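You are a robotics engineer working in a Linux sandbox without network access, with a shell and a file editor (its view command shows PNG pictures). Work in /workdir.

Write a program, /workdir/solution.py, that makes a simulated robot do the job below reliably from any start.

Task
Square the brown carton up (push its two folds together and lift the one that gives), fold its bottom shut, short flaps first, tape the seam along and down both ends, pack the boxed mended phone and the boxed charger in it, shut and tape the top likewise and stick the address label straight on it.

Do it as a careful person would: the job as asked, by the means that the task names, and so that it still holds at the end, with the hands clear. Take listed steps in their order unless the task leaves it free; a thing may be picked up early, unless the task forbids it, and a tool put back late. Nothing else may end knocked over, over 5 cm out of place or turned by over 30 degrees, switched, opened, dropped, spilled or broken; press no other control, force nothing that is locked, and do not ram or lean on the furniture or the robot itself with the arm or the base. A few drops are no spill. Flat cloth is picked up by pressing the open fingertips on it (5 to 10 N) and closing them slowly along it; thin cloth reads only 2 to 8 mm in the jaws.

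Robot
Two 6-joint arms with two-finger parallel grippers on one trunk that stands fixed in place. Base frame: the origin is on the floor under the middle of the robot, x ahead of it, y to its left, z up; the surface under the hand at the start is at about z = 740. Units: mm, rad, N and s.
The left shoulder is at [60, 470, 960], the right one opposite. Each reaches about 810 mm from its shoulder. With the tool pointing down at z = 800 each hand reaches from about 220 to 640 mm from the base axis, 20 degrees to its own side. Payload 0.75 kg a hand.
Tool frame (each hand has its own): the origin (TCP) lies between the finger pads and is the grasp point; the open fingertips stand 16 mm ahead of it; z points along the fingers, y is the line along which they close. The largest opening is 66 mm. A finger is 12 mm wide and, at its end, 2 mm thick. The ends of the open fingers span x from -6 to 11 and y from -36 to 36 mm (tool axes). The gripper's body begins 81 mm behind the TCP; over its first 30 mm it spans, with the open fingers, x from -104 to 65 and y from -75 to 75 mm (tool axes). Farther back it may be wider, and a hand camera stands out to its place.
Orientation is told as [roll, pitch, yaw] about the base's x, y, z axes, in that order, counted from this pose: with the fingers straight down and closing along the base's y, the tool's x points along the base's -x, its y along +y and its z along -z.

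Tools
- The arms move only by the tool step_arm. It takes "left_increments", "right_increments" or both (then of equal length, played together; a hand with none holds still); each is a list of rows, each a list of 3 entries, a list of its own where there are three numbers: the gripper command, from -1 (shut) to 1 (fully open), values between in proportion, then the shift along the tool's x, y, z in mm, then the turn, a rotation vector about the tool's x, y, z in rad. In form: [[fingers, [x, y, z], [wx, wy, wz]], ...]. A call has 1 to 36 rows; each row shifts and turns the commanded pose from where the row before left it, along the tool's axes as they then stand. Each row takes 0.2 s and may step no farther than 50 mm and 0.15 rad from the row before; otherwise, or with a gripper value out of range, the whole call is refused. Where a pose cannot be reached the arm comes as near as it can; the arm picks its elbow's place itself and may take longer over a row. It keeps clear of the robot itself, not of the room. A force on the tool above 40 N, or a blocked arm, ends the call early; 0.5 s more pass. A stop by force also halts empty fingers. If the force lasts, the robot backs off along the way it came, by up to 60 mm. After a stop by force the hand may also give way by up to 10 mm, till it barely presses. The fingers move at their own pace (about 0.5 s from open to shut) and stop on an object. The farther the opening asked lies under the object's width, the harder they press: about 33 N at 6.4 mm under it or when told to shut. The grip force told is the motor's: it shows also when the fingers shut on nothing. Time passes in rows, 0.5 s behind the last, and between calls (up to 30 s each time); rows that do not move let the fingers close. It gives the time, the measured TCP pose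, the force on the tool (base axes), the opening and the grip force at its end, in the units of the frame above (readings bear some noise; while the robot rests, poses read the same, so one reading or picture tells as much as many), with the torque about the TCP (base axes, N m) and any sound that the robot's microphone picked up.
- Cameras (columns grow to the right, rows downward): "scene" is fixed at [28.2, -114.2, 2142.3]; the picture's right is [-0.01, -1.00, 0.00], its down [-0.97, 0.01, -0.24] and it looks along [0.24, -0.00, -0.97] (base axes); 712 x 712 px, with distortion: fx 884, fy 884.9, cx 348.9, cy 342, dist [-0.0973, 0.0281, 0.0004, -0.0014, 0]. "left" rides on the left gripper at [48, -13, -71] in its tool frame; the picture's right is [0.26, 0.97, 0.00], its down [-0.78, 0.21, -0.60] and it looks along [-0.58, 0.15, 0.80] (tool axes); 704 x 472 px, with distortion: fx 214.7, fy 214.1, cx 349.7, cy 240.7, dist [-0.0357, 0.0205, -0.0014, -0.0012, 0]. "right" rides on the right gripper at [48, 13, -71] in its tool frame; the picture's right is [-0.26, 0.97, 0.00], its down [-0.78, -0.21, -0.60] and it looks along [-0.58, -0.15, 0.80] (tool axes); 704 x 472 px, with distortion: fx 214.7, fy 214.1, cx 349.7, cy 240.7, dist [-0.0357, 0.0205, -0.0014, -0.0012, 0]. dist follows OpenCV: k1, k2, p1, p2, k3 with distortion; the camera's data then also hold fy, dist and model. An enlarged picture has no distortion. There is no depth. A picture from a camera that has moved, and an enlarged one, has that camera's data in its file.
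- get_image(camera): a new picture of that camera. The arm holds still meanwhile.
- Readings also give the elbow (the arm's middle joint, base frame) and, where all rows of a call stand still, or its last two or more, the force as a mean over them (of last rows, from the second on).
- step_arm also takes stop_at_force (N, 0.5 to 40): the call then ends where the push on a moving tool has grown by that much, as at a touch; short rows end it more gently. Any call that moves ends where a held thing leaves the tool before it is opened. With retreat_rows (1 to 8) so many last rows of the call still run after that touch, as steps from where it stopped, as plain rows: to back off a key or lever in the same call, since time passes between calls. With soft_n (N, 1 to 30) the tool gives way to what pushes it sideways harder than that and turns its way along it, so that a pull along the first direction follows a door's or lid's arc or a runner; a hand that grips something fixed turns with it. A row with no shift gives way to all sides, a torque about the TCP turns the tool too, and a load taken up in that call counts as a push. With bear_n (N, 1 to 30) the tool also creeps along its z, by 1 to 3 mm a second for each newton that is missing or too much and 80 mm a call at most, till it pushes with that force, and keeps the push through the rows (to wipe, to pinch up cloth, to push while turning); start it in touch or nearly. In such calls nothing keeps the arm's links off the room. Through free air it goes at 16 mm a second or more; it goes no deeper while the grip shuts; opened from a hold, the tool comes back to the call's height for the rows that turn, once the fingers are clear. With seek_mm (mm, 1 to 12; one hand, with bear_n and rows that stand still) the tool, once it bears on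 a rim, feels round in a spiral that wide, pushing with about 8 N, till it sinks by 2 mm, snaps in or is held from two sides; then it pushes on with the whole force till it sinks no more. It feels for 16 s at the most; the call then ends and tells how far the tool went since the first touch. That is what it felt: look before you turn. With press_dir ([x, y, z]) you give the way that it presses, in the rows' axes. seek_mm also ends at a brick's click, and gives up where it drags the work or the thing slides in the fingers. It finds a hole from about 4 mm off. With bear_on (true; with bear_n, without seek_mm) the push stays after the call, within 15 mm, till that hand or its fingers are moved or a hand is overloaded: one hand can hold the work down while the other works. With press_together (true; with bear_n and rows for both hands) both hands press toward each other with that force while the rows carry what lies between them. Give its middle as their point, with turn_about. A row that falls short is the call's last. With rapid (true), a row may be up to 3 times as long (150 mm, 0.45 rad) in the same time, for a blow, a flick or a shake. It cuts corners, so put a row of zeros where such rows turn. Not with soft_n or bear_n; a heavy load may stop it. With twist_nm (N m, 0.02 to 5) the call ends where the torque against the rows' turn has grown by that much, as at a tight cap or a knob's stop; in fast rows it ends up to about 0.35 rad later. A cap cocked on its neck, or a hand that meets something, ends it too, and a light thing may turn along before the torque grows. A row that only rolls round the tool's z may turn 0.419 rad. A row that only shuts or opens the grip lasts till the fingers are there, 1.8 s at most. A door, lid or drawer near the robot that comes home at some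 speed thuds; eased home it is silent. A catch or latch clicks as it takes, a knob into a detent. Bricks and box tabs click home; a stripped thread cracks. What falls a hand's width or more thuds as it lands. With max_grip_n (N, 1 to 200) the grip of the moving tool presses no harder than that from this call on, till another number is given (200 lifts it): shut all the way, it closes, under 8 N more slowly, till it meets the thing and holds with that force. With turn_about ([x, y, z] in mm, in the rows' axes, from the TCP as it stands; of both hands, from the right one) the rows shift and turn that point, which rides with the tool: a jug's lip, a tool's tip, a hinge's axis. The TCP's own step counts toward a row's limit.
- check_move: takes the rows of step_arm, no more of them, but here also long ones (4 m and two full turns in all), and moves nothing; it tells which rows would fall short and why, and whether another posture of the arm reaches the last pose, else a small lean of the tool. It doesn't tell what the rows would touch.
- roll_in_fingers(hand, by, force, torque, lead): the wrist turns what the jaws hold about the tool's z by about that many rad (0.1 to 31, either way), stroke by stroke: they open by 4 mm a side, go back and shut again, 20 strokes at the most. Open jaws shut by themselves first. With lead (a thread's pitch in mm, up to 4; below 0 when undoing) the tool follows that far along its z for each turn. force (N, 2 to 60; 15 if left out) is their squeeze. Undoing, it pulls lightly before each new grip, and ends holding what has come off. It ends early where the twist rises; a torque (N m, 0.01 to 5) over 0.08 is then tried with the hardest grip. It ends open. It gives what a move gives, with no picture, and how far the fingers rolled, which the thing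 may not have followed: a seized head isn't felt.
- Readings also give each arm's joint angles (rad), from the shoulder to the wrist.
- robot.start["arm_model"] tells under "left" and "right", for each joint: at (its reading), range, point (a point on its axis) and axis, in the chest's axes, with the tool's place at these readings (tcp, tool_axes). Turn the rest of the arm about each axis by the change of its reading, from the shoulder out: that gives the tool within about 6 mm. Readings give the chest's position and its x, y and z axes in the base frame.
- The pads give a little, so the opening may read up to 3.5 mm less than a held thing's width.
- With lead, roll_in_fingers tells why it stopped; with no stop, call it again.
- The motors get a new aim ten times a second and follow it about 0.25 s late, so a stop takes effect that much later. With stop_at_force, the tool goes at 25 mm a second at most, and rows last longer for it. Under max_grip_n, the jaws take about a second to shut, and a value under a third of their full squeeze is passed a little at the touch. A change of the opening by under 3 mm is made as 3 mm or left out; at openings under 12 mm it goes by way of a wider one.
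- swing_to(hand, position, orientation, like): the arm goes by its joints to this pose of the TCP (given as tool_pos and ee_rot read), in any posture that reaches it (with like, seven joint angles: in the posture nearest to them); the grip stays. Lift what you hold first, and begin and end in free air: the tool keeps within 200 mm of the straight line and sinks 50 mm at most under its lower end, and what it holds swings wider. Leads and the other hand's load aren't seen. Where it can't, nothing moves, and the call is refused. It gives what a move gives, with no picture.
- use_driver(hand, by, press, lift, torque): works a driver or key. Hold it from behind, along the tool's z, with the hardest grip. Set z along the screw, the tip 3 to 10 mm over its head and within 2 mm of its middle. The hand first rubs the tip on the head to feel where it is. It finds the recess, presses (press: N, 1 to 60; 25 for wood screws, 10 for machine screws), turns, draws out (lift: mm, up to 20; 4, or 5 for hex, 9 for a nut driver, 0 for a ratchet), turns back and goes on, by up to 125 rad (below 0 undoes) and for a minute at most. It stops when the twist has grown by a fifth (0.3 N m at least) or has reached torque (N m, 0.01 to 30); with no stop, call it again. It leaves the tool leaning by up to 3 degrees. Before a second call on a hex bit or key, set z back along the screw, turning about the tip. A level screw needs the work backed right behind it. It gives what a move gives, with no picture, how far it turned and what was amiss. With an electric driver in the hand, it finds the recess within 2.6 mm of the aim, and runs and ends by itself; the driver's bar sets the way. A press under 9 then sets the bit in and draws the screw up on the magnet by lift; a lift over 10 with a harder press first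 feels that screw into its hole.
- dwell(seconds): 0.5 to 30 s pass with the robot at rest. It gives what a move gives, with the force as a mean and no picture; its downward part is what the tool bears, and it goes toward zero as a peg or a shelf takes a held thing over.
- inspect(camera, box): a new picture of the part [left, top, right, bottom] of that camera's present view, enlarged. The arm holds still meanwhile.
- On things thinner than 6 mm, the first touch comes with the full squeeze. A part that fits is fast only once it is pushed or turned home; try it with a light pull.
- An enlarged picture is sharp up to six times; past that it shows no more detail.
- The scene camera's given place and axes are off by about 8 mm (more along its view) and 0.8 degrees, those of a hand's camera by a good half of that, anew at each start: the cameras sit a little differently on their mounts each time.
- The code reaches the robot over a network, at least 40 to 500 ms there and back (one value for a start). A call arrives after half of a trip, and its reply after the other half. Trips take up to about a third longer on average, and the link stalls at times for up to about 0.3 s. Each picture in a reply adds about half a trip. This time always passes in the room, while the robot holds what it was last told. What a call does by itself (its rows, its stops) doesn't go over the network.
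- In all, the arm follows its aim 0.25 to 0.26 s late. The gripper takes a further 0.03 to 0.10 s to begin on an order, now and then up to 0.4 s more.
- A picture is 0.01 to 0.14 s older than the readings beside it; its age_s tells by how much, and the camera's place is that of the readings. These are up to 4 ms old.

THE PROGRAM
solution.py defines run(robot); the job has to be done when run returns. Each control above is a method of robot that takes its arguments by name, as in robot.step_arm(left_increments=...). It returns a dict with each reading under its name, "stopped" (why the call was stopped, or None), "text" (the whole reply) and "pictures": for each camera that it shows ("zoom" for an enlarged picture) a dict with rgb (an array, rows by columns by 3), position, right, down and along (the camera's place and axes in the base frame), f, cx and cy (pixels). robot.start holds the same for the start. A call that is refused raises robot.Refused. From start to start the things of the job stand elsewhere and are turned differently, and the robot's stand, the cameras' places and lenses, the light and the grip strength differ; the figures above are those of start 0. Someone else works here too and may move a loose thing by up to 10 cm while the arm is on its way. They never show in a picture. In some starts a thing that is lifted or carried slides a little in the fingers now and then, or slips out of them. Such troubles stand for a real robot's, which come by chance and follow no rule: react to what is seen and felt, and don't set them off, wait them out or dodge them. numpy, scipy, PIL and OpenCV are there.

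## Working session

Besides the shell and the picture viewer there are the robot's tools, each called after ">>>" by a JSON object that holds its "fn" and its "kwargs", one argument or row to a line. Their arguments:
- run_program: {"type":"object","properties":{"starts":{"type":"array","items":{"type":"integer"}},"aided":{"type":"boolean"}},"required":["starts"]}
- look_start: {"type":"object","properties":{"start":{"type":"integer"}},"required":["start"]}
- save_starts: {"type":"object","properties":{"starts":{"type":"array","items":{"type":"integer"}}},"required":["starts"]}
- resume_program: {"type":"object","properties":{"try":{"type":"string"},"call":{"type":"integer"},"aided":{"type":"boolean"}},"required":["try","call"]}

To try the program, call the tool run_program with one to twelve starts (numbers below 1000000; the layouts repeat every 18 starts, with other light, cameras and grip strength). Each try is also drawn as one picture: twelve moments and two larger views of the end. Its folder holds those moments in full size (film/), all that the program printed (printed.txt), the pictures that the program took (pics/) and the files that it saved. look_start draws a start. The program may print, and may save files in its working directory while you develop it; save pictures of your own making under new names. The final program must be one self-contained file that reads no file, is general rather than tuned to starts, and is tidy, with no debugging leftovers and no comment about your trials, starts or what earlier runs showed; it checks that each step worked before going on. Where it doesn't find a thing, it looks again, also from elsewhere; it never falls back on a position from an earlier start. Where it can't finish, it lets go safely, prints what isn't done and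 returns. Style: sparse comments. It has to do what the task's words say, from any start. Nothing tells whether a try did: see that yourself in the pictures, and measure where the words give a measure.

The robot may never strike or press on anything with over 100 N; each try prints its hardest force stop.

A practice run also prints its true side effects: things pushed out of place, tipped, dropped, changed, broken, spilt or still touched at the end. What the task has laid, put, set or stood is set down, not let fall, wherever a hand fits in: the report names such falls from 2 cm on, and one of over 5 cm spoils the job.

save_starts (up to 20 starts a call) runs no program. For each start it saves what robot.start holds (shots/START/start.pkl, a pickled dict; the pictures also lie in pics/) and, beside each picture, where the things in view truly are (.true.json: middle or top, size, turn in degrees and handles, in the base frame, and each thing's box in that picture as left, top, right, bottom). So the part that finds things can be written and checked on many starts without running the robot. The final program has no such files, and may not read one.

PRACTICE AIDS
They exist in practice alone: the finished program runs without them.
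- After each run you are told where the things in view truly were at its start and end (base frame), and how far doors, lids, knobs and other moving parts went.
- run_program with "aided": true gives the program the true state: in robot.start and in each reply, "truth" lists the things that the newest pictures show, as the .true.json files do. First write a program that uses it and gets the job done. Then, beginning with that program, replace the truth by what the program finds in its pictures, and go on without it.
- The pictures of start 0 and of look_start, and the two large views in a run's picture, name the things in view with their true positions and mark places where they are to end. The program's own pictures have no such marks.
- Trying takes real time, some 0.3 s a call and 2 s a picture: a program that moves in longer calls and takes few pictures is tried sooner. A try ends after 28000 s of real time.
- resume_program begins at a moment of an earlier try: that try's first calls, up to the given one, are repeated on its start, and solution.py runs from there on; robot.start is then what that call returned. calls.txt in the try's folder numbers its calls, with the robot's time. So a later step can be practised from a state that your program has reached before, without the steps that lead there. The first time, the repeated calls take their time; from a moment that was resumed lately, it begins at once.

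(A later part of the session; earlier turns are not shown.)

```bash
cd /workdir && cat src/d_plan.py; cat dev/harness.py
```

```text
# ---------------------------------------------------------------- planning

Layout = namedtuple('Layout', 'flat items gun label boxes front free')
Spots = namedtuple('Spots', 'flat stood bottom taped flipped pack top')
SPLAYED, SHUT, LABEL_ASIDE, LABEL_SKEWS = (-20, -20), (90, 90), 30, (0, -10, -20)
PLAIN_GRASPS = [(0, 12, 0), (180, 12, 0)]
ALL_GRASPS = [(way_round, tilt, roll) for tilt, roll, way_round in product((12, 25, 38), (0, -12, 12), (0, 180))]
PREFERRED = Spots(Lying(365, -120, -90, 2), Standing(380, -110, -90, RIM_ON_FLAPS), Standing(375, -150, 2, RIM_ON_FLAPS),
                  Standing(375, -150, 2, RIM_ON_FLAPS, SHUT, SHUT), Standing(380, -110, 0, RIM_UPRIGHT),
                  Standing(340, 0, -90, RIM_UPRIGHT, longs=SPLAYED), Standing(385, -150, 1, RIM_UPRIGHT))


def shortfall(value, wanted, unit_):
    return (np.maximum(wanted - value, 0) / unit_) ** 2


class Planner:
    """Chooses where on the table each stage is done, so that the hands reach it and keep off things."""

    def __init__(self, rig, layout):
        self.arm, self.layout = rig.arm, layout
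        self.boxes = dict(layout.boxes, platform=PLATFORM, **gun_boxes(layout.gun))
        self.swept, self.room = [], None

    def way(self, side, way, load=None, skip=(), more=(), room=20):
        """The cost of a hand's way: little room in the joints, or little room to things."""
        arm = self.arm[side]
        q = max(arm.along(way), key=lambda q: joint_margin(q).min())
        balls = arm.balls(q, way[0].grip, load).reshape(-1, 4)
        self.swept.append(balls)
        boxes = [box for name, box in self.boxes.items() if name not in skip] + list(more)
        return shortfall(joint_margin(q).min(), 0.25, 0.08) + shortfall(gaps_to(boxes, balls), room, 8).sum()

    def ways(self, pairs):
        return sum(self.way(side, way) for side, way in zip(SIDES, zip(*pairs)))

    def bodies(self, hulls):
        balls = np.vstack([outline(hull) for hull in hulls])
        self.swept.append(balls)
        return shortfall(gaps_to(self.boxes.values(), balls), 20, 6).sum()

    def rests(self, carton, overhang):
        near = outline(carton.hull(), 999)[:, 0].min()
        return self.bodies([carton.hull()]) + shortfall(near, self.layout.front - overhang, 8)

    def choose(self, options, cost):
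        """The cheapest option, with a liking for the early ones, and its cost."""
        mark = len(self.swept)
        best = options[np.argmin([cost(option) + 0.3 * k for k, option in enumerate(options)])]
        del self.swept[mark:]
        return best, cost(best)

    def drag_grasp(self, flat, goal):
        return self.choose([(az, tilt, mount) for tilt, az, mount in product((33, 45), (-70, -50, -90), (1, -1))],
                           lambda grasp: self.ways([drag_poses(flat.towards(goal, t), grasp) for t in (0, 0.5, 1)]))

    def fold_mount(self, flat):
        return self.choose((1, -1), lambda mount: self.ways([fold_poses(flat, *k, mount) for k in [(2, -20, 28, 12)] + RAISING[3::3]]))

    def swivel_mount(self, side, carton, goal, flap):
        return self.choose((1, -1), lambda mount: self.way(side, [swivel_pose(carton, goal, flap, mount, t, 60 * (t in (0, 1)))[0]
                                                                  for t in np.linspace(0, 1, 5)]))

    def label_skew(self, carton):
        label, place = self.layout.label, carton.at(0, LABEL_ASIDE, CARD)
        costs = [self.way('left', [label_pose(label.p, label.R[:, 0], skew, *k, 0) for k in ((-30, 50, 30), (15, 0, 15))], skip=['feeder'])
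                 + self.way('left', [label_pose(place, carton.u, skew, *k, 24, -0.6) for k in ((15, 70), (15, 5), (-30, 30))])
                 + abs(skew) / 40 for skew in LABEL_SKEWS]
        return LABEL_SKEWS[np.argmin(costs)], min(costs)

    def squaring(self, flat):
        slide = [self.layout.flat.towards(flat, t) for t in (0.5, 1)]
        return (self.fold_mount(flat)[1] + self.rests(flat, 35) + self.bodies([k.hull() for k in slide]) / 4
                + self.way('right', [top_pose(flat, 100, 10, 12, 1), top_pose(flat, 131, 8)]))

    def standing(self, flat, stood):
        poses, hulls = standing_way(flat._replace(angle=90), stood)
        return self.ways(poses) + self.bodies(hulls[3:-2:2])

    def shorts(self, carton):
        return self.ways([short_poses(carton, *k) for k in ((0, 60, 35), (90,), (170,))]) + self.rests(carton, 10)

    def swivel(self, side, carton, goal, flap):
        hulls = [swivel_pose(carton, goal, flap, 1, t)[1] for t in np.linspace(0, 1, 7)[1:-1]]
        near = min(outline(hull, 999)[:, 0].min() for hull in hulls)
        return self.swivel_mount(side, carton, goal, flap)[1] + self.bodies(hulls) + shortfall(near, self.layout.front - 25, 8)

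    def sealing(self, carton):
        way = [roller_pose(carton, SQUARE_HOLD, *k, yaw=-1) for k in TAPING]
        stretch = max(norm((pose.p - SHOULDER['right'])[:2]) for pose in way)
        return (self.ways([long_poses(carton, *k) for k in ((-20, 55, 45), (90,))]) + self.rests(carton, 0)
                + self.way('left', [hold_pose(carton, 58), hold_pose(carton), hold_pose(carton, aside=True)])
                + self.way('right', way, gun_balls(), skip=('gun', 'roll')) + shortfall(-stretch, -585, 12))

    def flipping(self, taped, flipped):
        poses, hulls = flipping_way(taped, flipped)
        return (self.ways(poses) + self.bodies(hulls[3:-2:2]) + self.rests(flipped._replace(longs=SPLAYED), 10)
                + self.ways([splay_poses(flipped, *k) for k in SPLAYING[::3]]))

    def packing(self, carton):
        way = [item_grasp(Box(carton.at(*k), turn(Z, carton.az + 90), ITEMS['phone'] / 2), *PLAIN_GRASPS[0])[0]
               for k in ((-18, 0, 115), (38, 0, -70))]
        return (self.shorts(carton) + self.way('left', way, skip=ITEMS)
                + sum(self.grasp(name, self.boxes[name], carton.hull())[1] for name in ITEMS if name in self.boxes))

    def labelling(self, carton):
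        return self.sealing(carton) + self.label_skew(carton)[1] + self.way('right', [dab_pose(carton, a, LABEL_ASIDE, 40) for a in (-40, 40)])

    def packed(self, stage):
        """A stage's cost when the items no longer lie on the table."""
        def cost(*spots):
            boxes, self.boxes = self.boxes, {name: box for name, box in self.boxes.items() if name not in ITEMS}
            total, self.boxes = stage(*spots), boxes
            return total
        return cost

    def stages(self):
        """Each stage's cost, with the spots that it depends on."""
        return [(self.squaring, 0), (self.standing, 0, 1), (self.shorts, 1), (lambda a, b: self.swivel('right', a, b, 0), 1, 2),
                (self.sealing, 2), (lambda a, b: a.off(b) / 20, 2, 3), (self.flipping, 3, 4),
                (lambda a, b: self.swivel('left', a._replace(longs=SPLAYED), b.facing(90), 1), 4, 5),
                (self.packing, 5), (self.packed(lambda a, b: self.swivel('left', a.facing(90), b, 1)), 5, 6),
                (self.packed(self.labelling), 6)]

    def improve(self, spots, steps, span):
        spots, known = list(spots), {}

        def cost(k, spot):
            trial = spots[:k] + [spot] + spots[k + 1:]
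            total = (spot.off(PREFERRED[k]) / 100) ** 2 + ((spot.az - PREFERRED[k].az) / 15) ** 2
            for i, (stage, *needs) in enumerate(self.stages()):
                if k in needs:
                    key = (i, *[trial[n] for n in needs])
                    if key not in known:
                        known[key] = stage(*key[1:])
                    total += known[key]
            self.swept.clear()
            return total

        for step, k in product(steps, range(len(spots))):
            spot, offsets = spots[k], np.arange(-span, span + 1) * step
            spot = min([spot._replace(x=spot.x + dx, y=spot.y + dy) for dx in (0, step, -step) for dy in offsets], key=lambda s: cost(k, s))
            spots[k] = min([spot._replace(az=spot.az + d) for d in (0, 2.5, -2.5)], key=lambda s: cost(k, s))
        return Spots(*spots)

    def grasp(self, name, item, hull, options=PLAIN_GRASPS):
        def cost(option):
            pose = item_grasp(item, *option)[0]
            return (self.way('left', [moved(pose, Z * 70), pose], skip=[name], more=[hull], room=10)
                    + 0.5 * (1 + pose.R[:, 0] @ heading(-20)))
        return self.choose(options, cost)

    def parking(self, name, item, carton):
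        """Where an item is out of the work's way; where it lies, if that will do."""
        others = [box for other, box in self.boxes.items() if other != name]
        if gaps_to([item], self.room)[0] > 12 and self.grasp(name, item, carton.hull())[1] < 3:
            return item
        best = np.inf, None
        places = [item._replace(centre=vec(x, y, item.centre[2]), R=turn(Z, az))
                  for x, y, az in product(range(210, 560, 15), range(60, 480, 15), (0, -30, -60, -90, 30, 60))]
        for place in sorted(places, key=lambda place: norm(place.centre - item.centre)):
            cost = norm(place.centre - item.centre) / 100
            if cost > best[0]:
                break
            rim = np.vstack([outline(place._replace(half=half), 15) for half in (place.half + 5, vec(25, 50, 5))])
            if self.layout.free(rim):
                cost += shortfall(gaps_to(others, rim), 15, 6).sum()
                if cost < best[0]:
                    cost += shortfall(gaps_to([place], self.room)[0], 20, 12)
                if cost < best[0]:
                    best = min(best, (cost + self.grasp(name, place, carton.hull())[1], place), key=lambda k: k[0])
        if best[1] is None:
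            raise Failed(f'no room to set the {name} aside')
        return best[1]

    def arrange(self):
        """The carton's spots, and the items' places meanwhile."""
        spots = self.improve(self.improve(PREFERRED, (40, 40), 4), (20, 20, 10), 1)
        for stage, *needs in self.stages()[:9]:
            stage(*[spots[n] for n in needs])
        room = np.vstack(self.swept)
        self.room = room[room[:, 2] - room[:, 3] < TABLE + 80]
        for name in ('phone', 'charger'):
            self.boxes[name] = self.parking(name, self.layout.items[name], spots.pack)
        spots = self.improve(spots, (10, 10, 10), 1)
        return spots, {name: self.boxes.pop(name) for name in ITEMS}


# ---- practice harness
import pickle,base64,time,traceback
LOG=open('log.txt','w') if not globals().get('OFFLINE') else open('/tmp/log.txt','w')
T={};NOW={};SHOTS=[];N=[0]
def log(*a): print(N[0],*a,file=LOG,flush=True)
def fm(v): return '['+' '.join(f'{x:.0f}' for x in np.ravel(v))+']'
def fc(c):
    if isinstance(c,Lying): return f'L({c.x:.0f},{c.y:.0f},{c.az:.0f}) th{c.angle:.1f}'
    if isinstance(c,Standing): return f'S({c.x:.0f},{c.y:.0f},{c.az:.0f}) z{c.level:.0f} s{fm(c.shorts)} l{fm(c.longs)} k{c.skew:.1f}'
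    return str(c)
def absorb(r):
    if r.get('truth'):
        NOW.clear()
        for t in r['truth']: NOW[t['name'].replace('brown carton ','')]=t
        T.update(NOW)
_call=Rig.call
def call(self,name,**k):
    try: r=_call(self,name,**k)
    except Failed as e: N[0]+=REFUSED_COUNTS;log(name,'REFUSED',e);raise
    N[0]+=1;absorb(r)
    if name in('step_arm','dwell'):
        sides=[s for s in SIDES if s+'_increments' in k or name=='dwell'];self.pending=(name,sides,len(k.get(sides[0]+'_increments',[])),r.get('heard'),r['stopped'],r.get('clock'))
        if r['stopped'] or name=='dwell' or 'max_grip_n' in k: flush(self)
    elif r.get('stopped') or r.get('heard'): log(name,r.get('stopped'),r.get('heard'))
    return r
REFUSED_COUNTS=1
def flush(rig):
    p=rig.__dict__.pop('pending',None)
    if p: log(p[0][:4],p[2],f't{p[5]:.0f}',' '.join(f'{s[0]}{fm(a.p)} e{fm(a.lag())} F{fm(a.force)} Ty{a.torque[1]:.2f} g{a.gap:.1f}' for s in p[1] for a in [rig.arm[s]]),p[3] or '',p[4] or '')
_play=Rig.play
def play(self,paths,**o):
    for side in paths:
        if self.arm[side].command is None: self.swing(side,self.arm[side].q)
    size=4 if any(self.arm[s].weight>3 for s in paths) else 36
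    self.rows(*next(iter(paths.items())))
    for i in range(0,min(map(len,paths.values())),size): _play(self,{s:p[i:i+size] for s,p in paths.items()},**o);flush(self)
Rig.call,Rig.play=call,play
_view=Eyes.view
def view(self,picture,camera):
    v=_view(self,picture,camera);v.n=N[0];SHOTS.append(v);return v
Eyes.view=view
def true_carton(guess):
    t=T['brown carton'];P=lambda k:vec(*NOW[k]['pivot'])
    th=next((a+b*NOW[k]['now'] for k,a,b in(('left wall',0,1),('right wall',0,1),('back wall',180,-1)) if k in NOW),None)
    if th is None: th=T['left wall']['now']
    if t['tilt']<20 and t['centre'][2]<760: return Lying(*t['centre'][:2],t['yaw'],th)
    if abs(t['tilt']-90)>12: raise Failed(f'carton tumbled {t}')
    c=vec(*t['centre']);e='bottom' if c[2]>830 else 'top';w=heading(t['yaw']);n=across(w);n=n*np.sign(n@(vec(*T['inside']['top'])-c))
    cs,sn=cos_sin(th);m=c+n*76.8*sn+w*75*cs;az=guess.az+wrap(t['yaw']-guess.az,180);u,v=heading(az),heading(az+90)
    longs,shorts=list(getattr(guess,'longs',(0,0))),list(getattr(guess,'shorts',(0,0)))
    for k,d,axis,out in(('front',-n,v,longs),('back',n,v,longs),('left',-w,u,shorts),('right',w,u,shorts)):
        if f'{k} {e} flap' in NOW: out[int(d@axis>0)]=NOW[f'{k} {e} flap']['now']
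    return Standing(*m[:2],az,RIM_ON_FLAPS if e=='bottom' else RIM_UPRIGHT,tuple(shorts),tuple(longs),(90-th)*np.sign((w@u)*(n@v)))
NAMES={'charger':'boxed charger','phone':'boxed mended phone'}
def true_item(name):
    t=T[NAMES[name]];half=ITEMS[name]/2
    if t['tilt']>45: half=half[[0,2,1]]
    return Box(vec(*t['centre']),turn(Z,t['yaw']),half)
def true_gun():
    t=T['red tape gun'];Q=turn(Z,t['yaw']);return Frame(vec(*t['centre'])-Q@GUN_MIDDLE,Q)
def true_label():
    t=T['address label'];return Frame(vec(*t['centre']),turn(Z,wrap(t['yaw']+90,180)))
LEAF={0:(647,-265,-84),1:(662,-332,-97),2:(640,-92,-89),3:(777,-137,-90),4:(673,-162,-90),5:(605,-293,-91),11:(697,-210,-90),12:(660,-280,-89),13:(580,-105,-90),15:(712,-155,-93)}
class Free:
    def __init__(s,front,caddy): s.front,s.caddy=front,caddy
    def __call__(s,p): return p[:,0].min()>s.front-5 and gaps_to([s.caddy],p*vec(1,1,0,1)+vec(0,0,760,0))[0]>5
class TrueSight:
    def __init__(s,rig): s.rig,s.eyes=rig,Eyes(rig);absorb(rig.robot.start)
    def shots(s,centre,half,*hands):
        seen={};s.eyes.zoom(centre,half);seen.update(NOW)
        for h in hands: s.eyes.picture(h);seen.update(NOW)
        NOW.update(seen)
    def survey(s):
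        s.eyes.calibrate();s.eyes.picture('scene');gun=true_gun();g=gun.p+gun.R@GUN_MIDDLE;label=true_label();t=T['leaflet']
        x,y,_=vec(*t['centre'])-heading(t['yaw']+90)*96;R=turn(Z,t['yaw']+90)@turn(Y,36);c=T['brown carton']
        return Layout(Lying(*c['centre'][:2],c['yaw'],2),{k:true_item(k) for k in ITEMS},gun,label,
            dict(feeder=feeder_box(label),leaflet=Box(vec(x,y,TABLE)+R[:,2]*164+R[:,0]*20,R,vec(24,212,166))),g[0]-190,Free(g[0]-190,flat_box(g[0]-3,g[1]+911,0,270,225,790)))
    def carton(s,guess): s.shots(guess.hull().centre,260);return true_carton(guess)
    def still_there(s,c): s.shots(c.hull().centre,260,*SIDES);t=true_carton(c);return t.off(c)<8
    def item(s,name,guess): s.shots(guess.centre,170);return true_item(name)
    def item_still_there(s,name,b): s.shots(b.centre,170,'left');return norm(true_item(name).centre-b.centre)<6
    def held_item(s,name,held,half):
        a=s.rig.arm['left'];s.eyes.picture('left');t=T[NAMES[name]];p=a.R.T@(vec(*t['centre'])-a.p);log('held',name,fm(p-held.p),t['yaw'],t['tilt'])
        return Frame(p,held.R) if norm(p-held.p)>6 else held
    def inside(s,name,c):
        s.shots(c.at(0),170);t=T[NAMES[name]];d=vec(*t['centre'])-c.at(0);print('  ',name,'at',fm([d@c.u,d@c.v,t['centre'][2]]),t['yaw'],t['tilt']);return abs(d@c.u)<110 and abs(d@c.v)<75
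    def gun(s,c): s.shots(c,230);return true_gun()
    def gun_still_there(s,gun): s.shots(gun.p+gun.R@GUN_MIDDLE,230,'right');return norm(true_gun().p-gun.p)<6
    def held_gun(s,held):
        a=s.rig.arm['right'];s.eyes.picture('right');t=T['red tape gun'];c,h=(a.R.T@(vec(*p)-a.p) for p in(t['centre'],t['handles'][0]));d=DOWN@(c-h)
        G=DOWN@turn(Y,-np.degrees(np.arctan2(d[2],d[0])))@turn(Z,np.degrees(np.arctan2(d[1],np.hypot(d[0],d[2])))-10.3)
        log('gun in hand',fm(c-G@GUN_MIDDLE-SQUARE_HOLD.p),fm(np.degrees(rotvec(DOWN@G))));return Frame(c-G@GUN_MIDDLE,G)
    def taped(s,c): s.shots(c.at(0),170);return min(c.longs)>85
    def label(s,box): s.shots(box.centre,150);return true_label()
    def label_still_there(s,l): s.shots(l.p,150,'left');return norm(true_label().p-l.p)<6
    def held_label(s,pose): s.shots(pose.p,170,'left')
    def labelled(s,c):
        s.shots(c.at(0),170);t=T['address label'];d=vec(*t['centre'])-c.at(0);print('   label',fm([d@c.u,d@c.v,d[2]]),'skew',round(wrap(t['yaw']+90-c.az,180),1),t['tilt'],t['foot_top_z']);return True
def plain(x):
    if hasattr(x,'_fields'): return (type(x).__name__,[plain(k) for k in x],'nt')
    if isinstance(x,dict): return {k:plain(v) for k,v in x.items()}
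    if isinstance(x,(tuple,list)): return type(x)(plain(k) for k in x)
    if type(x).__name__ in('Job','Rig','Arm','Planner','Eyes','View','Free','Sight','TrueSight','Recorded'): return (type(x).__name__,id(x),'ref')
    return x
def freeze(root,skip=('robot','rgb','swept','cache')):
    objs={}
    def walk(x):
        if isinstance(x,dict): [walk(v) for v in x.values()]
        elif isinstance(x,(tuple,list)): [walk(v) for v in x]
        elif isinstance(plain(x),tuple) and id(x) not in objs:
            d={k:v for k,v in x.__dict__.items() if k not in skip};objs[id(x)]=plain(d);walk(d)
    walk(root);return plain(root),objs
def thaw(frozen):
    root,objs=frozen;made={}
    def up(x):
        if isinstance(x,tuple) and len(x)==3 and isinstance(x[2],str) and x[2]=='nt': return globals()[x[0]](*[up(k) for k in x[1]])
        if isinstance(x,tuple) and len(x)==3 and isinstance(x[2],str) and x[2]=='ref':
            if x[1] not in made: c=globals()[x[0]];made[x[1]]=o=c.__new__(c);o.__dict__.update(up(objs[x[1]]))
            return made[x[1]]
        if isinstance(x,dict): return {k:up(v) for k,v in x.items()}
        if isinstance(x,(tuple,list)): return type(x)(up(k) for k in x)
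        return x
    return up(root)
RECORD=[]
class Recorded:
    def __init__(s,inner): s.inner=inner
    def __getattr__(s,k):
        if k=='inner' or k.startswith('__'): raise AttributeError(k)
        f=getattr(s.inner,k)
        if not callable(f): return f
        def g(*a):
            SHOTS.clear();r=None;t0=time.process_time()
            try: r=f(*a);return r
            finally:
                log('SEE',k,fc(r) if k=='carton' else r if isinstance(r,(bool,np.bool_)) else '',f'{time.process_time()-t0:.1f}s')
                RECORD.append(freeze(dict(kind=k,args=a,result=r,views=list(SHOTS),arm=s.inner.rig.arm,truth=dict(NOW),step=STEP[0])))
        return g
STEP=[0]
def run(robot):
    global Sight
    if TRUTH: Sight=TrueSight
    first=0
    if RESUME:
        import zlib
        first,N[0],known,st=pickle.loads(zlib.decompress(base64.b64decode(RESUME)));job=thaw(st);T.update(known);job.rig.robot=robot;job.rig.boxes=job.planner.boxes;job.planner.swept=[]
        job.sight=job.sight.inner
        if type(job.sight) is not Sight: s=Sight.__new__(Sight);s.__dict__.update(job.sight.__dict__);job.sight=s
    else: job=Job(robot)
    job.sight=Recorded(job.sight);steps=job.steps();t0=time.process_time();line=[]
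    try:
        for k in range(first,min(len(steps),UNTIL)):
            STEP[0]=k
            if k: pickle.dump((k,N[0],T,freeze(job)),open(f'mark_{k}.pkl','wb'))
            log('==== STEP',k,steps[k][0])
            def step():
                try: steps[k][1]()
                except Failed as e: log('FAILED',e,'<'.join(f'{f.name}:{f.lineno}' for f in traceback.extract_tb(e.__traceback__)[::-1]));print(f'  @{N[0]} step {k}',end=' ');raise
            job.attempt(step);log('DONE',fc(job.carton))
            if k in SHOW: print(k,fc(job.carton))
        else:
            if UNTIL<len(steps): pickle.dump((UNTIL,N[0],T,freeze(job)),open(f'mark_{UNTIL}.pkl','wb'))
    except Failed: print('NOT DONE from',k,steps[k][0])
    finally: pickle.dump(RECORD,open('record.pkl','wb'));print('calls',N[0],'cpu',round(time.process_time()-t0))
```

```bash
cd /workdir && cat src/g_job.py
```

```text
# --------------------------------------------------------------------- job

TRIES = 4


class Job:
    """The steps. Each one looks first and checks last, so that it can be tried again."""

    def __init__(self, robot):
        self.rig = Rig(robot)
        self.left, self.right = self.rig.arm.values()
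        self.sight = Sight(self.rig)
        self.gun_home = self.held_gun = self.held_item = self.grasp = None

    def steps(self):
        return [('find the things', self.survey), ('make room', self.make_room), ('square the carton up', self.square_up),
                ('stand it bottom up', self.stand_up), ('fold the short bottom flaps', self.fold_shorts),
                ('turn it for taping', lambda: self.swivel('right', 0, self.spots.bottom, 90)),
                ('fold the long bottom flaps', self.fold_longs), ('tape the bottom', self.tape),
                ('turn it over', self.turn_over), ('spread the top flaps', self.spread),
                ('turn it for packing', lambda: self.swivel('left', 1, self.spots.pack.facing(90), 90)),
                ('pack the charger', lambda: self.pack('charger', 38, 12, 6)), ('pack the phone', lambda: self.pack('phone', -18, 2, 0)),
                ('fold the short top flaps', self.fold_shorts),
                ('turn it for taping', lambda: self.swivel('left', 1, self.spots.top, -90)),
                ('fold the long top flaps', self.fold_longs), ('tape the top', self.tape), ('stick the label on', self.label)]

    def attempt(self, step):
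        for tries_left in range(TRIES)[::-1]:
            try:
                return step()
            except Failed as reason:
                print('Trying again:' if tries_left else 'Giving up:', reason)
                self.withdraw()
                if not tries_left:
                    raise

    def withdraw(self):
        """Backs off, puts down what is held and parks the arms."""
        for side, arm in self.rig.arm.items():
            if np.allclose(arm.q_aim, PARK[side]):
                continue
            with suppress(Failed):
                if arm.load is not None and arm.gap < 10:
                    self.dropped(side)
                if arm.load is None and arm.gap > 2 and arm.aim.grip == -1:
                    self.rig.fingers(side, min(1.0, (arm.gap + 25) / 33 - 1))
                self.rig.go(side, moved(arm.aim, -arm.aim.R[:, 2] * 30 * (arm.load is None) + Z * 10), moved(arm.aim, Z * 80), step=12)
        for _ in range(2):
            with suppress(Failed):
                if self.held_gun:
                    self.return_gun()
                if self.held_item:
                    self.set_down(self.places[self.held_item[0]])
                return self.rig.park()

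    def dropped(self, side):
        self.rig.arm[side].empty()
        if side == 'right':
            self.held_gun = None
        else:
            self.held_item = None

    def note(self, carton):
        self.carton, self.rig.hull = carton, carton.hull()
        return carton

    def look(self, **expected):
        """The carton as it is seen with both arms out of the way."""
        self.note(self.carton._replace(**expected))
        self.rig.park()
        return self.note(self.sight.carton(self.carton))

    def confirm(self, carton):
        if not self.sight.still_there(carton):
            raise Failed('the carton has been moved')

    def survey(self):
        layout = self.sight.survey()
        self.planner = Planner(self.rig, layout)
        self.spots, self.places = self.planner.arrange()
        self.rig.boxes = self.planner.boxes
        self.rig.boxes.update(layout.items)
        self.note(layout.flat)

    # ------------------------------------------------------------ the items

    def find(self, name):
        self.rig.park()
        self.rig.boxes[name] = self.sight.item(name, self.rig.boxes[name])
        return self.rig.boxes[name]

    def pick(self, name):
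        rig, item = self.rig, self.find(name)
        self.grasp = self.planner.grasp(name, item, rig.hull, ALL_GRASPS)[0]
        at, held = item_grasp(item, *self.grasp)
        rig.enter('left', [moved(at, Z * 70), at])
        if not self.sight.item_still_there(name, item):
            raise Failed(f'the {name} has been moved')
        rig.go('left', at, step=12)
        if abs(rig.fingers('left', -1.0, 25) - 2 * item.half[1]) > 6:
            raise Failed(f'the {name} was not gripped')
        self.hold(name, held)
        rig.go('left', moved(self.left.aim, Z * 30), step=10)
        self.check_grip(name)

    def hold(self, name, held):
        self.held_item = name, held
        self.left.load = box_balls(held, self.rig.boxes[name].half)

    def check_grip(self, name):
        if self.left.gap < 20:
            self.dropped('left')
            raise Failed(f'the {name} slipped out')

    def set_down(self, place):
        rig, (name, held) = self.rig, self.held_item
        item = rig.boxes.pop(name)
        try:
            way_round = self.planner.grasp(name, place, rig.hull, [(k, self.grasp[1], 0) for k in (0, 180)])[0][0]
            axes = turn(Z, azimuth(place.R[:, 0]) + way_round)
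            centre = vec(*place.centre[:2], TABLE + item.half[2])
            rig.enter('left', [held_pose(centre + Z * height, axes, held) for height in (35, 0)])
            self.check_grip(name)
            held = self.sight.held_item(name, held, item.half)
            rig.go('left', held_pose(centre + Z * 15, axes, held), held_pose(centre, axes, held), step=8)
            item = Box(centre, axes, item.half)
        finally:
            rig.boxes[name] = item
        rig.fingers('left', 1.0)
        self.dropped('left')
        rig.go('left', moved(self.left.aim, Z * 70))

    def clear_away(self):
        """Sets aside the items that lie where the work is done."""
        for name in ('phone', 'charger'):
            item, place = self.find(name), self.places[name]
            if norm(item.centre - place.centre) < 15:
                continue
            if any(gaps_to([self.rig.boxes[other]], outline(place, 10))[0] < 15 for other in ITEMS if other != name):
                place = self.places[name] = self.planner.parking(name, item, self.spots.pack)
            if place is not item:
                self.pick(name)
                self.set_down(place)
                if norm(self.find(name).centre - place.centre) > 15:
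                    raise Failed(f'the {name} is not where it was put')

    def pack(self, name, along, fall, tilt):
        rig = self.rig
        carton = self.look().facing(-90)
        if name in rig.boxes:
            self.pick(name)
            if self.grasp[1] > 12:
                self.set_down(self.places[name])
                raise Failed(f'the {name} had to be fetched nearer first')
            half, held = rig.boxes[name].half, self.held_item[1]

            def pose(along, height, tilt=0, grip=None):
                axes = turn(carton.v, -tilt) @ turn(Z, carton.az + 90)
                return held_pose(vec(*carton.at(along)[:2], FLOOR + half[2] + height), axes, held, grip)

            rig.enter('left', [pose(-18, 190), pose(along, fall, tilt)])
            self.check_grip(name)
            held = self.sight.held_item(name, held, half)
            self.hold(name, held)
            rig.go('left', pose(-18, 185), pose(-18, 120), step=12)
            self.check_grip(name)
            held = self.sight.held_item(name, held, half)
            rig.go('left', pose(-18, 112), pose(-18, fall + 12), pose(along, fall, tilt), step=10)
            rig.fingers('left', 0.85)
            self.dropped('left')
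            del rig.boxes[name]
            rig.go('left', pose(along, fall + 25, tilt), pose(-18, 150), pose(-18, 185), step=12)
        if not self.sight.inside(name, self.look()):
            raise Failed(f'the {name} is not in the carton')

    # ----------------------------------------------------------- the carton

    def make_room(self):
        self.clear_away()
        goal = self.spots.flat
        for _ in range(3):
            flat = self.look()
            if flat.off(goal) < 12:
                return
            grasp = self.planner.drag_grasp(flat, goal)[0]
            way = [drag_poses(flat.towards(goal, t), grasp, 0, 7) for t in np.linspace(0, 1, 4)]
            self.rig.enter_both([drag_poses(flat, grasp, 50)] + way)
            self.confirm(flat)
            self.rig.both(drag_poses(flat, grasp, 8), way[0], step=15)
            self.rig.both(*way, step=10)
            self.rig.both(drag_poses(goal, grasp), drag_poses(goal, grasp, 50), step=15)
            self.note(goal)
        if self.look().off(goal) > 25:
            raise Failed('the flat carton would not slide')

    def feel_heights(self, poses):
        """Rests both hands on known levels, and puts the arms' heights right by them."""
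        rig = self.rig
        for _ in range(3):
            rig.both([moved(pose, Z * 25) for pose in poses], [moved(pose, Z * 8) for pose in poses])
            rig.both([Pose(pose.p - Z * 5, pose.R, pose.grip, -Z * 3) for pose in poses], step=3)
            errors = [(pose.p - arm.p + (pose.R - arm.R) @ vec(0, -33 * (pose.grip > 0), TIP))[2]
                      for pose, arm in zip(poses, rig.arm.values())]
            rig.both([moved(pose, Z * 20) for pose in poses])
            for arm, error in zip(rig.arm.values(), errors):
                arm.shift = arm.shift + Z * error
            if max(errors) < 3:
                return
        raise Failed('the table is not where it was expected')

    def raise_walls(self, flat):
        rig, mount = self.rig, self.planner.fold_mount(flat)[0]
        rest = [k for k in RAISING if k[0] > flat.angle + 2]

        def poses(*k):
            return fold_poses(flat, *k, mount)

        left, right = apart = poses(flat.angle, -20, 28, 12)
        rig.enter_both([(moved(left, Z * 70), moved(right, Z * 60)), apart] + [poses(*k) for k in rest[::3]])
        self.confirm(flat)
        if flat.angle < 4:
            self.feel_heights((left, moved(right, Z * 2.4 - flat.u * 185)))
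        rig.both((moved(left, Z * 20), moved(right, Z * 20)))
        rig.both(apart, poses(flat.angle, -4, 28, 12), step=6)
        squeeze = np.interp(flat.angle, *np.transpose(RAISING)[:2])
        rig.both(poses(flat.angle, squeeze, 28, 12), step=4)
        rig.both(*[poses(*k) for k in rest], step=8)
        rig.go('right', *[top_pose(flat, 88, *k, 1.0) for k in ((3, 0), (7, 5), (8, 12))], step=4, twist=0.04)
        rig.go('left', moved(self.left.aim, Z * 10 - flat.u * 10), moved(self.left.aim, Z * 100 - flat.u * 60),
               moved(self.left.aim, Z * 170 - flat.u * 140))
        rig.go('right', top_pose(flat, 100, 10, 12, 1.0), step=6)
        rig.go('right', *[top_pose(flat, 100, 10, 12, grip) for grip in np.linspace(0.8, -0.6, 8)], step=2)
        rig.go('right', top_pose(flat, 100, 10, 0), top_pose(flat, 100, 10), twist=0.05)

    def lean_walls(self, flat, start, end):
        """Bends the walls past square and holds them there, since the folds spring back."""
        rig = self.rig
        rig.go('right', *[top_pose(flat, angle, 8) for angle in np.linspace(start, end, 10)], step=8)
        rig.dwell(25)
        rig.go('right', *[top_pose(flat, angle, 3) for angle in np.linspace(end, 100, 6)], step=8)
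        rig.go('right', top_pose(flat, 92, 0), top_pose(flat, 88, -15), step=5)
        rig.go('right', moved(self.right.aim, Z * 60))

    def square_up(self):
        flat = self.look()
        if flat.angle < 80:
            self.raise_walls(flat)
            self.lean_walls(flat, 100, 131)
        if not 84 < self.look(angle=90).angle < 100:
            raise Failed('the carton is not square')

    def carry(self, carton, way):
        rig = self.rig
        rig.enter_both(way)
        self.confirm(carton)
        rig.both(*way[1:3], step=20)
        rig.both(way[3], step=5)
        rig.both(*way[4:-3], step=15, twist=0.08)
        rig.both(*way[-3:-1], step=5)
        rig.both(way[-1], step=12)

    def stand_up(self):
        tube = self.look()
        if isinstance(tube, Lying):
            self.carry(tube, next(standing_way(tube, self.spots.stood)))
            self.note(self.spots.stood)
        if not isinstance(self.look(), Standing):
            raise Failed('the carton does not stand')

    def fold_shorts(self):
        rig, carton = self.rig, self.look().facing(-90)
        rig.enter_both([short_poses(carton, 0, 60, 35), short_poses(carton, 90), short_poses(carton, 170)])
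        self.confirm(carton)
        rig.both(short_poses(carton, 0, 40, 15))
        rig.both(*[short_poses(carton, angle) for angle in np.linspace(0, 175, 17)], step=12)
        rig.dwell(25)
        rig.both(*[short_poses(carton, angle) for angle in np.linspace(175, 70, 8)], short_poses(carton, 30, 120, 20), step=20)
        if min(self.look(shorts=(93, 93)).shorts) < 84:
            raise Failed('a short flap has sprung back')

    def swivel(self, side, flap, goal, by):
        rig = self.rig
        carton = self.note(self.look().facing(goal.az - by / 2))
        if carton.off(goal) > 15:
            mount = self.planner.swivel_mount(side, carton, goal, flap)[0]

            def pose(t, height, grip=-1.0, along=0):
                return swivel_pose(carton, goal, flap, mount, t, height, grip, along)[0]

            way = [pose(t, 1) for t in np.linspace(0, 1, 8)]
            rig.enter(side, [pose(0, 60, 0.0)] + way)
            self.confirm(carton)
            rig.go(side, pose(0, 0, 0.0))
            if rig.fingers(side, -1.0, 20 if 'phone' in rig.boxes else 200) < 1:
                raise Failed('the flap was not gripped')
            rig.go(side, *way, step=12, twist=0.08)
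            if side == 'right':  # the drag skews the untaped walls: go through their play and halfway back
                rig.go(side, pose(1, 1, along=16), step=4)
                rig.go(side, pose(1, 1, along=9), step=2)
            rig.fingers(side, 0.0)
            rig.go(side, moved(rig.arm[side].aim, -rig.arm[side].aim.R[:, 2] * 60))
            if self.look(x=goal.x, y=goal.y, az=goal.az).off(goal) > 20:
                raise Failed('the carton did not follow the hand')

    def fold_longs(self):
        rig, carton = self.rig, self.look().facing(0)
        start = min(carton.longs)
        rig.enter_both([long_poses(carton, start, 55, 45), long_poses(carton, start), long_poses(carton, 90)])
        self.confirm(carton)
        rig.both(long_poses(carton, start, 46, 15))
        rig.both(*[long_poses(carton, angle) for angle in np.linspace(start, 100, 11)], step=8)
        rig.dwell(20)
        rig.both(*[long_poses(carton, angle) for angle in (80, 60, 40)], long_poses(carton, 30, 90, 40), step=15)
        if min(self.look(longs=(53, 53)).longs) < 40:
            raise Failed('a long flap did not fold')

    def turn_over(self):
        carton, spots = self.note(self.look().facing(0)), self.spots
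        if carton.level == RIM_ON_FLAPS:
            if carton.off(spots.taped) > 25:
                self.carry(carton, next(shifting_way(carton, spots.taped)))
                self.note(spots.taped)
                carton = self.look()
            self.carry(carton, next(flipping_way(carton, spots.flipped)))
            self.note(spots.flipped)
        if self.look().level != RIM_UPRIGHT:
            raise Failed('the carton is not upright')

    def spread(self):
        rig, carton = self.rig, self.look().facing(0)
        way = [splay_poses(carton, *k) for k in SPLAYING]
        rig.enter_both(way)
        self.confirm(carton)
        rig.both(*way[1:3], step=12)
        rig.both(*way[3:7], step=8)
        rig.both(*way[7:], step=12)
        if max(self.look(longs=SPLAYED).longs) > -8:
            raise Failed('a long flap did not stay open')

    # ------------------------------------------------------------- the tape

    def take_gun(self):
        rig = self.rig
        gun = self.sight.gun(rig.boxes['roll'].centre)
        rig.boxes.update(gun_boxes(gun))
        way = lift_way(gun)
        rig.enter('right', [moved(way[0], Z * 80)._replace(grip=1.0)] + way)
        if not self.sight.gun_still_there(gun):
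            raise Failed('the tape gun has been moved')
        rig.go('right', moved(way[0], Z * 25), way[0], step=15)
        if abs(rig.fingers('right', -1.0) - 22) > 5:
            raise Failed('the tape gun was not gripped')
        self.gun_home, self.held_gun, self.right.load = self.gun_home or gun, SQUARE_HOLD, gun_balls()
        rig.go('right', *way[1:7], step=12)
        rig.go('right', *way[7:], step=15)
        self.right.weight = GUN_WEIGHT
        self.measure_gun()

    def measure_gun(self):
        if self.right.gap < 10:
            self.dropped('right')
            raise Failed('the tape gun slipped out')
        held = self.held_gun = self.sight.held_gun(self.held_gun)
        self.right.point, self.right.load = held.p + held.R @ ROLLER, gun_balls(held)

    def return_gun(self):
        rig = self.rig
        rig.park('left')
        rig.boxes.update(gun_boxes(self.gun_home))
        rig.enter('right', lift_way(self.gun_home, self.held_gun)[::-1])
        self.measure_gun()
        way = lift_way(self.gun_home, self.held_gun)[::-1]
        rig.go('right', *way[:4], step=15)
        self.right.weight = 2.5
        rig.go('right', *way[4:], step=12)
        rig.fingers('right', 1.0)
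        self.dropped('right')
        rig.go('right', moved(way[-1], Z * 90))

    def roll(self, *keys, push=ZERO, **options):
        self.rig.go('right', *[self.roller_pose(key, push) for key in keys], **options)

    def roller_pose(self, key, push):
        """Where the forearm would reach its stop, the gun is turned a little off the seam."""
        for yaw in range(9):
            pose = roller_pose(self.carton, self.held_gun, *key, push, yaw)
            if joint_margin(self.right.inverse(pose, self.right.q_aim)) > 0.04:
                break
        return pose

    def tape_far_end(self):
        press = -self.carton.u * 6
        self.roll((140, -58, 0), (126, -58, 0), step=10)
        free = self.right.torque @ self.carton.v
        for along in (114, 102, 90, 78):
            self.roll((along, -58, 0), push=press)
            if self.right.torque @ self.carton.v < -0.78:
                break
        self.roll((along, -2, 0), push=press, step=5)
        self.roll((124, 0, 0), (124, 24, 0), (108, 24, 0), step=5)

    def tape_seam(self):
        carton, press = self.carton, -Z * 7
        self.measure_gun()
        self.roll((108, 24, 0), step=5)
        self.roll((108, 15.6, 0), (80, 15.6, 3), (30, 15.6, 3), push=press, step=6)
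        self.rig.go('left', hold_pose(carton, 25), hold_pose(carton, 20, aside=True), hold_pose(carton, 0, 20, True), step=10)
        self.roll((-10, 15.6, 12), (-50, 15.6, 16), (-80, 15.6, 20), (-108, 15.6, 22), push=press, step=8, twist=0.05)

    def tape_near_end(self):
        u = self.carton.u
        self.roll((-108, 17, 22), (-122, 17, 45), (-131, 3, 66), (-133, -9, 66), step=5, twist=0.07)
        self.measure_gun()
        self.roll((-133, -18, 64), step=5)
        self.roll((-128, -18, 64), (-121, -18, 64), push=u * 6.5, step=4)
        self.roll((-121, -26, 63), (-121, -42, 58), (-121, -54, 54), push=u * 6.5, step=5)
        self.rig.hears('snap')
        for tilt in (48, 44, 41, 38, 34, 30):
            self.roll((-121 - 0.4 * max(0, 40 - tilt), -55, tilt), push=u * 4, twist=0.05)
            if self.rig.hears('snap'):
                break
        self.roll((-145, -50, 40), (-160, 30, 40), step=10)

    def tape(self):
        rig, carton = self.rig, self.note(self.look().facing(0))
        self.take_gun()
        rig.enter('left', [hold_pose(carton, 58), hold_pose(carton), hold_pose(carton, aside=True)])
        self.confirm(carton)
        rig.go('left', hold_pose(carton, 40), hold_pose(carton, 0, 17), step=8)
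        self.note(carton._replace(longs=SHUT))
        rig.enter('right', [roller_pose(carton, self.held_gun, *k) for k in [(148, -25, 0)] + TAPING])
        self.measure_gun()
        self.tape_far_end()
        self.tape_seam()
        self.tape_near_end()
        rig.go('left', hold_pose(carton, 40, aside=True), step=10)
        self.return_gun()
        if not self.sight.taped(self.look()):
            raise Failed('the tape does not cover the seam')

    # ------------------------------------------------------------ the label

    def take_label(self, skew):
        rig = self.rig
        label = self.sight.label(rig.boxes['feeder'])
        rig.boxes['feeder'] = feeder_box(label)

        def pose(*k):
            return label_pose(label.p, label.R[:, 0], skew, *k)

        rig.enter('left', [pose(-30, 50, 30, 0.0), pose(-15, 0, 15), pose(15, 0, 15), pose(-20, 70, 15)])
        if not self.sight.label_still_there(label):
            raise Failed('the label has been moved')
        rig.go('left', pose(-25, 10, 18), pose(-15, 0, 15), step=15)
        rig.go('left', pose(15, -0.5, 15), step=8)
        rig.fingers('left', -1.0, 20)
        rig.go('left', pose(12, 10, 15), pose(0, 30, 15), step=4)
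        rig.go('left', pose(-20, 70, 15), step=8)
        rig.go('left', pose(-20, 120, 15))

    def label(self):
        rig, carton = self.rig, self.note(self.look().facing(0))
        skew = self.planner.label_skew(carton)[0]
        self.take_label(skew)

        def pose(depth, height, grip=None):
            return label_pose(carton.at(0, LABEL_ASIDE, CARD), carton.u, skew, depth, height, 24, grip)

        def dab(along):
            rig.go('right', dab_pose(carton, along, LABEL_ASIDE, 20), dab_pose(carton, along, LABEL_ASIDE, 4))
            rig.go('right', dab_pose(carton, along, LABEL_ASIDE, 0, 8), step=3)

        rig.enter('left', [pose(15, 80), pose(15, 5)])
        self.confirm(carton)
        self.sight.held_label(self.left.aim)
        rig.go('left', pose(15, 45), pose(15, 5), step=6)
        rig.enter('right', [dab_pose(carton, along, LABEL_ASIDE, 50) for along in (40, -40)])
        dab(40)
        rig.go('left', pose(15, 8, -0.6))
        rig.dwell(1)
        rig.go('left', pose(-20, 16), step=5)
        rig.go('left', pose(-60, 70))
        for along in (0, -40):
            rig.go('right', moved(self.right.aim, Z * 20))
            dab(along)
        rig.go('right', moved(self.right.aim, Z * 60))
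        if not self.sight.labelled(self.look()):
            raise Failed('the label is not on straight')


def run(robot):
    job = Job(robot)
    steps = job.steps()
    for k, (_, step) in enumerate(steps):
        try:
            job.attempt(step)
        except Failed:
            print('Not done:', '; '.join(what for what, _ in steps[k:]))
            return
    print('The carton is packed, taped and labelled.')
```

```bash
cd /workdir && cat dev/fake2.py dev/layouts.py dev/load.py dev/sub.py mont.py; ls runs | tail -20; ls runs/064_start1 | head -40; du -sh runs; df -h /workdir
```

```text
# offline kinematic check of the whole job on the 18 layouts
exec(open('/workdir/dev/layouts.py').read().split("if __name__")[0])
class Fake:
    class Refused(Exception): pass
    def __init__(s):
        s.q={h:PARK[h].copy() for h in SIDES};s.cmd={h:forward(h,s.q[h]) for h in SIDES};s.gap={h:66. for h in SIDES};s.t=0;s.n=0;s.start=s.reply();s.low={}
    def reply(s):
        s.n+=1;r={'clock':s.t,'stopped':None}
        for h in SIDES:
            p,R=forward(h,s.q[h]);j=np.zeros(7);j[JOINTS]=s.q[h]*JOINT_SIGN[h]
            r.update({h+'_tool_pos':p,h+'_ee_rot':Rotation.from_matrix(R@DOWN).as_euler('xyz'),h+'_joint angles':j,h+'_contact_force':[0,0,0],h+'_ft_torque':[0,-1,0],h+'_finger_gap':s.gap[h]})
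        return r
    def check(s):
        rig=s.job.rig;B={h:a.balls(s.q[h],s.gap[h]/33-1,a.load) for h,a in rig.arm.items()}
        def note(k,d):
            if d<s.low.get(k,(1e9,))[0]: s.low[k]=(d,s.where)
        note('arms',(norm(B['left'][:,None,:3]-B['right'][:,:3])-B['left'][:,None,3]-B['right'][:,3]).min())
        for h in SIDES:
            note(h[0]+'j',100*joint_margin(s.q[h]))
            for k,b in rig.boxes.items():
                if k in('platform','leaflet') or (k,h) in(('gun','left'),('feeder','right')) or s.where.split(':')[0] not in('pick','set_down','pack','take_gun','return_gun','take_label'): note(h[0]+k[:4],gaps_to([b],B[h])[0])
    def step_arm(s,**kw):
        f=sys._getframe()
        while not isinstance(f.f_locals.get('self'),Job) or f.f_code.co_name=='roll': f=f.f_back
        s.where=f'{f.f_code.co_name}:{f.f_lineno}'
        rows={h:kw[h+'_increments'] for h in SIDES if h+'_increments' in kw}
        for i in range(len(next(iter(rows.values())))):
            for h,r in rows.items():
                p,R=s.cmd[h];s.cmd[h]=(p+R@vec(*r[i][1]),R@from_rotvec(r[i][2]));s.q[h]=nearest(inverse(h,*s.cmd[h]),s.q[h])
                if 'max_grip_n' in kw or r[i][0]>-1: s.gap[h]=33*(r[i][0]+1) or {'pick':47,'take_gun':22,'swivel':3}.get(f.f_code.co_name,0)
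            s.t+=.2
            if i%2==0: s.check()
        s.t+=.8;return s.reply()
    def swing_to(s,hand,position,orientation,like): s.q[hand]=vec(*like)[JOINTS]*JOINT_SIGN[hand];s.cmd[hand]=forward(hand,s.q[hand]);s.t+=1;return s.reply()
    def dwell(s,seconds): s.t+=seconds;return s.reply()
class Sight:
    def __init__(s,rig): pass
    def survey(s): return L
    def carton(s,g): return g
    def item(s,n,g): return g
    def held_item(s,n,h,half): return h
    def held_gun(s,h): return h
    def gun(s,b): return L.gun
    def label(s,b): return L.label
    def __getattr__(s,k): return lambda *a:True
def sag(side,q,*l): return np.zeros(6),np.zeros(6)
Job.feel_heights=lambda s,p:s.rig.both([moved(k,Z*10) for k in p])
for st in map(int,sys.argv[1:]) if sys.argv[1:] else range(18):
    L=layout(st);F=Fake();F.job=job=Job(F);o='';t0=time.time()
    for k,(w,step) in enumerate(job.steps()):
        try: step()
        except Failed as e:
            import traceback
            o+=f' FAILED {k} {e} '+'<'.join(f'{f.name}:{f.lineno}' for f in traceback.extract_tb(e.__traceback__)[1:][::-1]);break
        o+=''.join(f' [{k} {n} {d:.0f} {w}]' for n,(d,w) in F.low.items() if d<3);F.low={}
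    print(st,f'{F.t:.0f}s {F.n}c cpu{time.time()-t0:.0f}',o,flush=True)
exec(open('/workdir/dev/load.py').read())
import json
def truth0(s):
    T={}
    for f in sorted(glob.glob(f'/workdir/shots/{s}/pics/*.true.json')):
        t=json.load(open(f))
        for x in (t if isinstance(t,list) else t.get('things',t)): T[x['name']]=x
    return T
LEAF={0:(647,-265,-84),1:(662,-332,-97),2:(640,-92,-89),3:(777,-137,-90),4:(673,-162,-90),5:(605,-293,-91),11:(697,-210,-90),12:(660,-280,-89),13:(580,-105,-90),15:(712,-155,-93)}
def leaflet_box(x,y,az):
    R=turn(Z,az)@turn(Y,36);return Box(vec(x,y,TABLE)+R[:,2]*164+R[:,0]*20,R,vec(24,212,166))
def layout(s):
    T=truth0(s);g=vec(*T['red tape gun']['centre']) if 'red tape gun' in T else vec(*T['grey caddy']['centre'])+vec(3,-911,5)
    c=T.get('brown carton',{'centre':[478,-113,742],'yaw':-112});Q=turn(Z,10)
    if 'leaflet' in T: t=T['leaflet'];x,y,_=vec(*t['centre'])-heading(t['yaw']+90)*96;lf=(x,y,t['yaw'])
    else: lf=LEAF[s]
    t=T['address label'];label=Frame(vec(*t['centre']),turn(Z,t['yaw']+90))
    items={k:Box(vec(*T[n]['centre']),turn(Z,T[n]['yaw']),ITEMS[k]/2) for k,n in (('charger','boxed charger'),('phone','boxed mended phone'))}
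    caddy=flat_box(g[0]-3,g[1]+911,0,270,225,790);front=g[0]-190
    return Layout(Lying(*c['centre'][:2],c['yaw'],2),items,Frame(g-Q@GUN_MIDDLE,Q),label,dict(feeder=feeder_box(label),leaflet=leaflet_box(lf[0],lf[1],lf[2]+90)),front,
        lambda pts:pts[:,0].min()>front-5 and gaps_to([caddy],pts*vec(1,1,0,1)+vec(0,0,760,0))[0]>5)
class R0: arm={s:Arm(s) for s in SIDES}
for a in R0.arm.values(): a.aim=Pose(ZERO,DOWN,1.0)
if __name__=='__main__':
  for s in map(int,sys.argv[1:]) if sys.argv[1:] else range(18):
    L=layout(s);P=Planner(R0,L);t=time.time();S,items=P.arrange();P.boxes.update(items)
    o=f'{s:2d} g{(L.gun.p+L.gun.R@GUN_MIDDLE)[:2].astype(int)} '+' '.join(f'{k.x:.0f},{k.y:.0f},{k.az:.0f}' for k in S)+' |'+' '.join(f'{st(*[S[n] for n in nd]):.0f}' for st,*nd in P.stages())
    for k in items:
        if items[k] is not L.items[k]: o+=f' {k[0]}{items[k].centre[:2].astype(int)}{azimuth(items[k].R[:,0]):.0f}'
    print(o,f'{time.time()-t:.0f}s')
import glob,pickle,sys,time,os
for f in sorted(glob.glob('/workdir/src/*.py')): exec(compile(open(f).read(),f,'exec'))
np.set_printoptions(precision=1,suppress=True,linewidth=200)
def mkview(d): v=View.__new__(View);v.__dict__.update(d);return v
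def survey(path):
    V,err,T=pickle.load(open(path,'rb'));return [mkview(d) for d in V],err,T
def save(ims,cols,name='m',k=1):
    ims=[cv2.cvtColor(i.astype(np.uint8),cv2.COLOR_GRAY2RGB) if i.ndim==2 else i.astype(np.uint8) for i in ims]
    h,w=max(i.shape[0] for i in ims),max(i.shape[1] for i in ims);o=np.zeros((h*-(-len(ims)//cols),w*cols,3),np.uint8)
    for i,im in enumerate(ims): o[i//cols*h:,i%cols*w:][:im.shape[0],:im.shape[1]]=im
    cv2.imwrite(f'/workdir/pics/{name}.png',cv2.resize(o,None,fx=k,fy=k,interpolation=cv2.INTER_AREA)[...,::-1])
import glob
def sub(a,b,all=False):
    hits=[f for f in glob.glob('/workdir/src/*.py')+['/workdir/dev/harness.py'] if a in open(f).read()]
    assert len(hits)==1 or all and hits,(hits,a)
    for f in hits:
        s=open(f).read();assert all or s.count(a)==1,(s.count(a),a);open(f,'w').write(s.replace(a,b))
import sys,cv2,numpy as np
cols,size=int(sys.argv[1]),float(sys.argv[2]);W=[]
for f in sys.argv[3:]:
    f,_,crop=f.partition('@');im=cv2.imread(f)
    if crop: l,t,r,b=map(int,crop.split(','));im=im[t:b,l:r]
    k=size if size<8 else size/im.shape[1];im=cv2.resize(im,None,fx=k,fy=k,interpolation=cv2.INTER_AREA if k<1 else cv2.INTER_CUBIC);cv2.putText(im,f.split('/')[-1],(4,14),0,.45,(0,255,255));W.append(im)
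h,w=max(i.shape[0] for i in W),max(i.shape[1] for i in W);rows=-(-len(W)//cols);o=np.zeros((h*rows,w*cols,3),np.uint8)
for i,im in enumerate(W): o[i//cols*h:,i%cols*w:][:im.shape[0],:im.shape[1]]=im
cv2.imwrite('/workdir/pics/m.png',o)
053_start17
054_start17
055_start17
056_start17
057_start17
058_start17
059_start17
060_start17
061_start0
061_start1
061_start2
061_start3
061_start4
061_start5
062_start1
062_start7
063_start1
063_start7
064_start1
064_start7
calls.txt
film
film.png
log.txt
mark_1.pkl
mark_10.pkl
mark_11.pkl
mark_12.pkl
mark_13.pkl
mark_14.pkl
mark_15.pkl
mark_16.pkl
mark_17.pkl
mark_2.pkl
mark_3.pkl
mark_4.pkl
mark_5.pkl
mark_6.pkl
mark_7.pkl
mark_8.pkl
mark_9.pkl
pics
printed.txt
record.pkl
solution.py
1.1G	runs
Filesystem      Size  Used Avail Use% Mounted on
/dev/vda        252G  2.6G   79G   4% /
```

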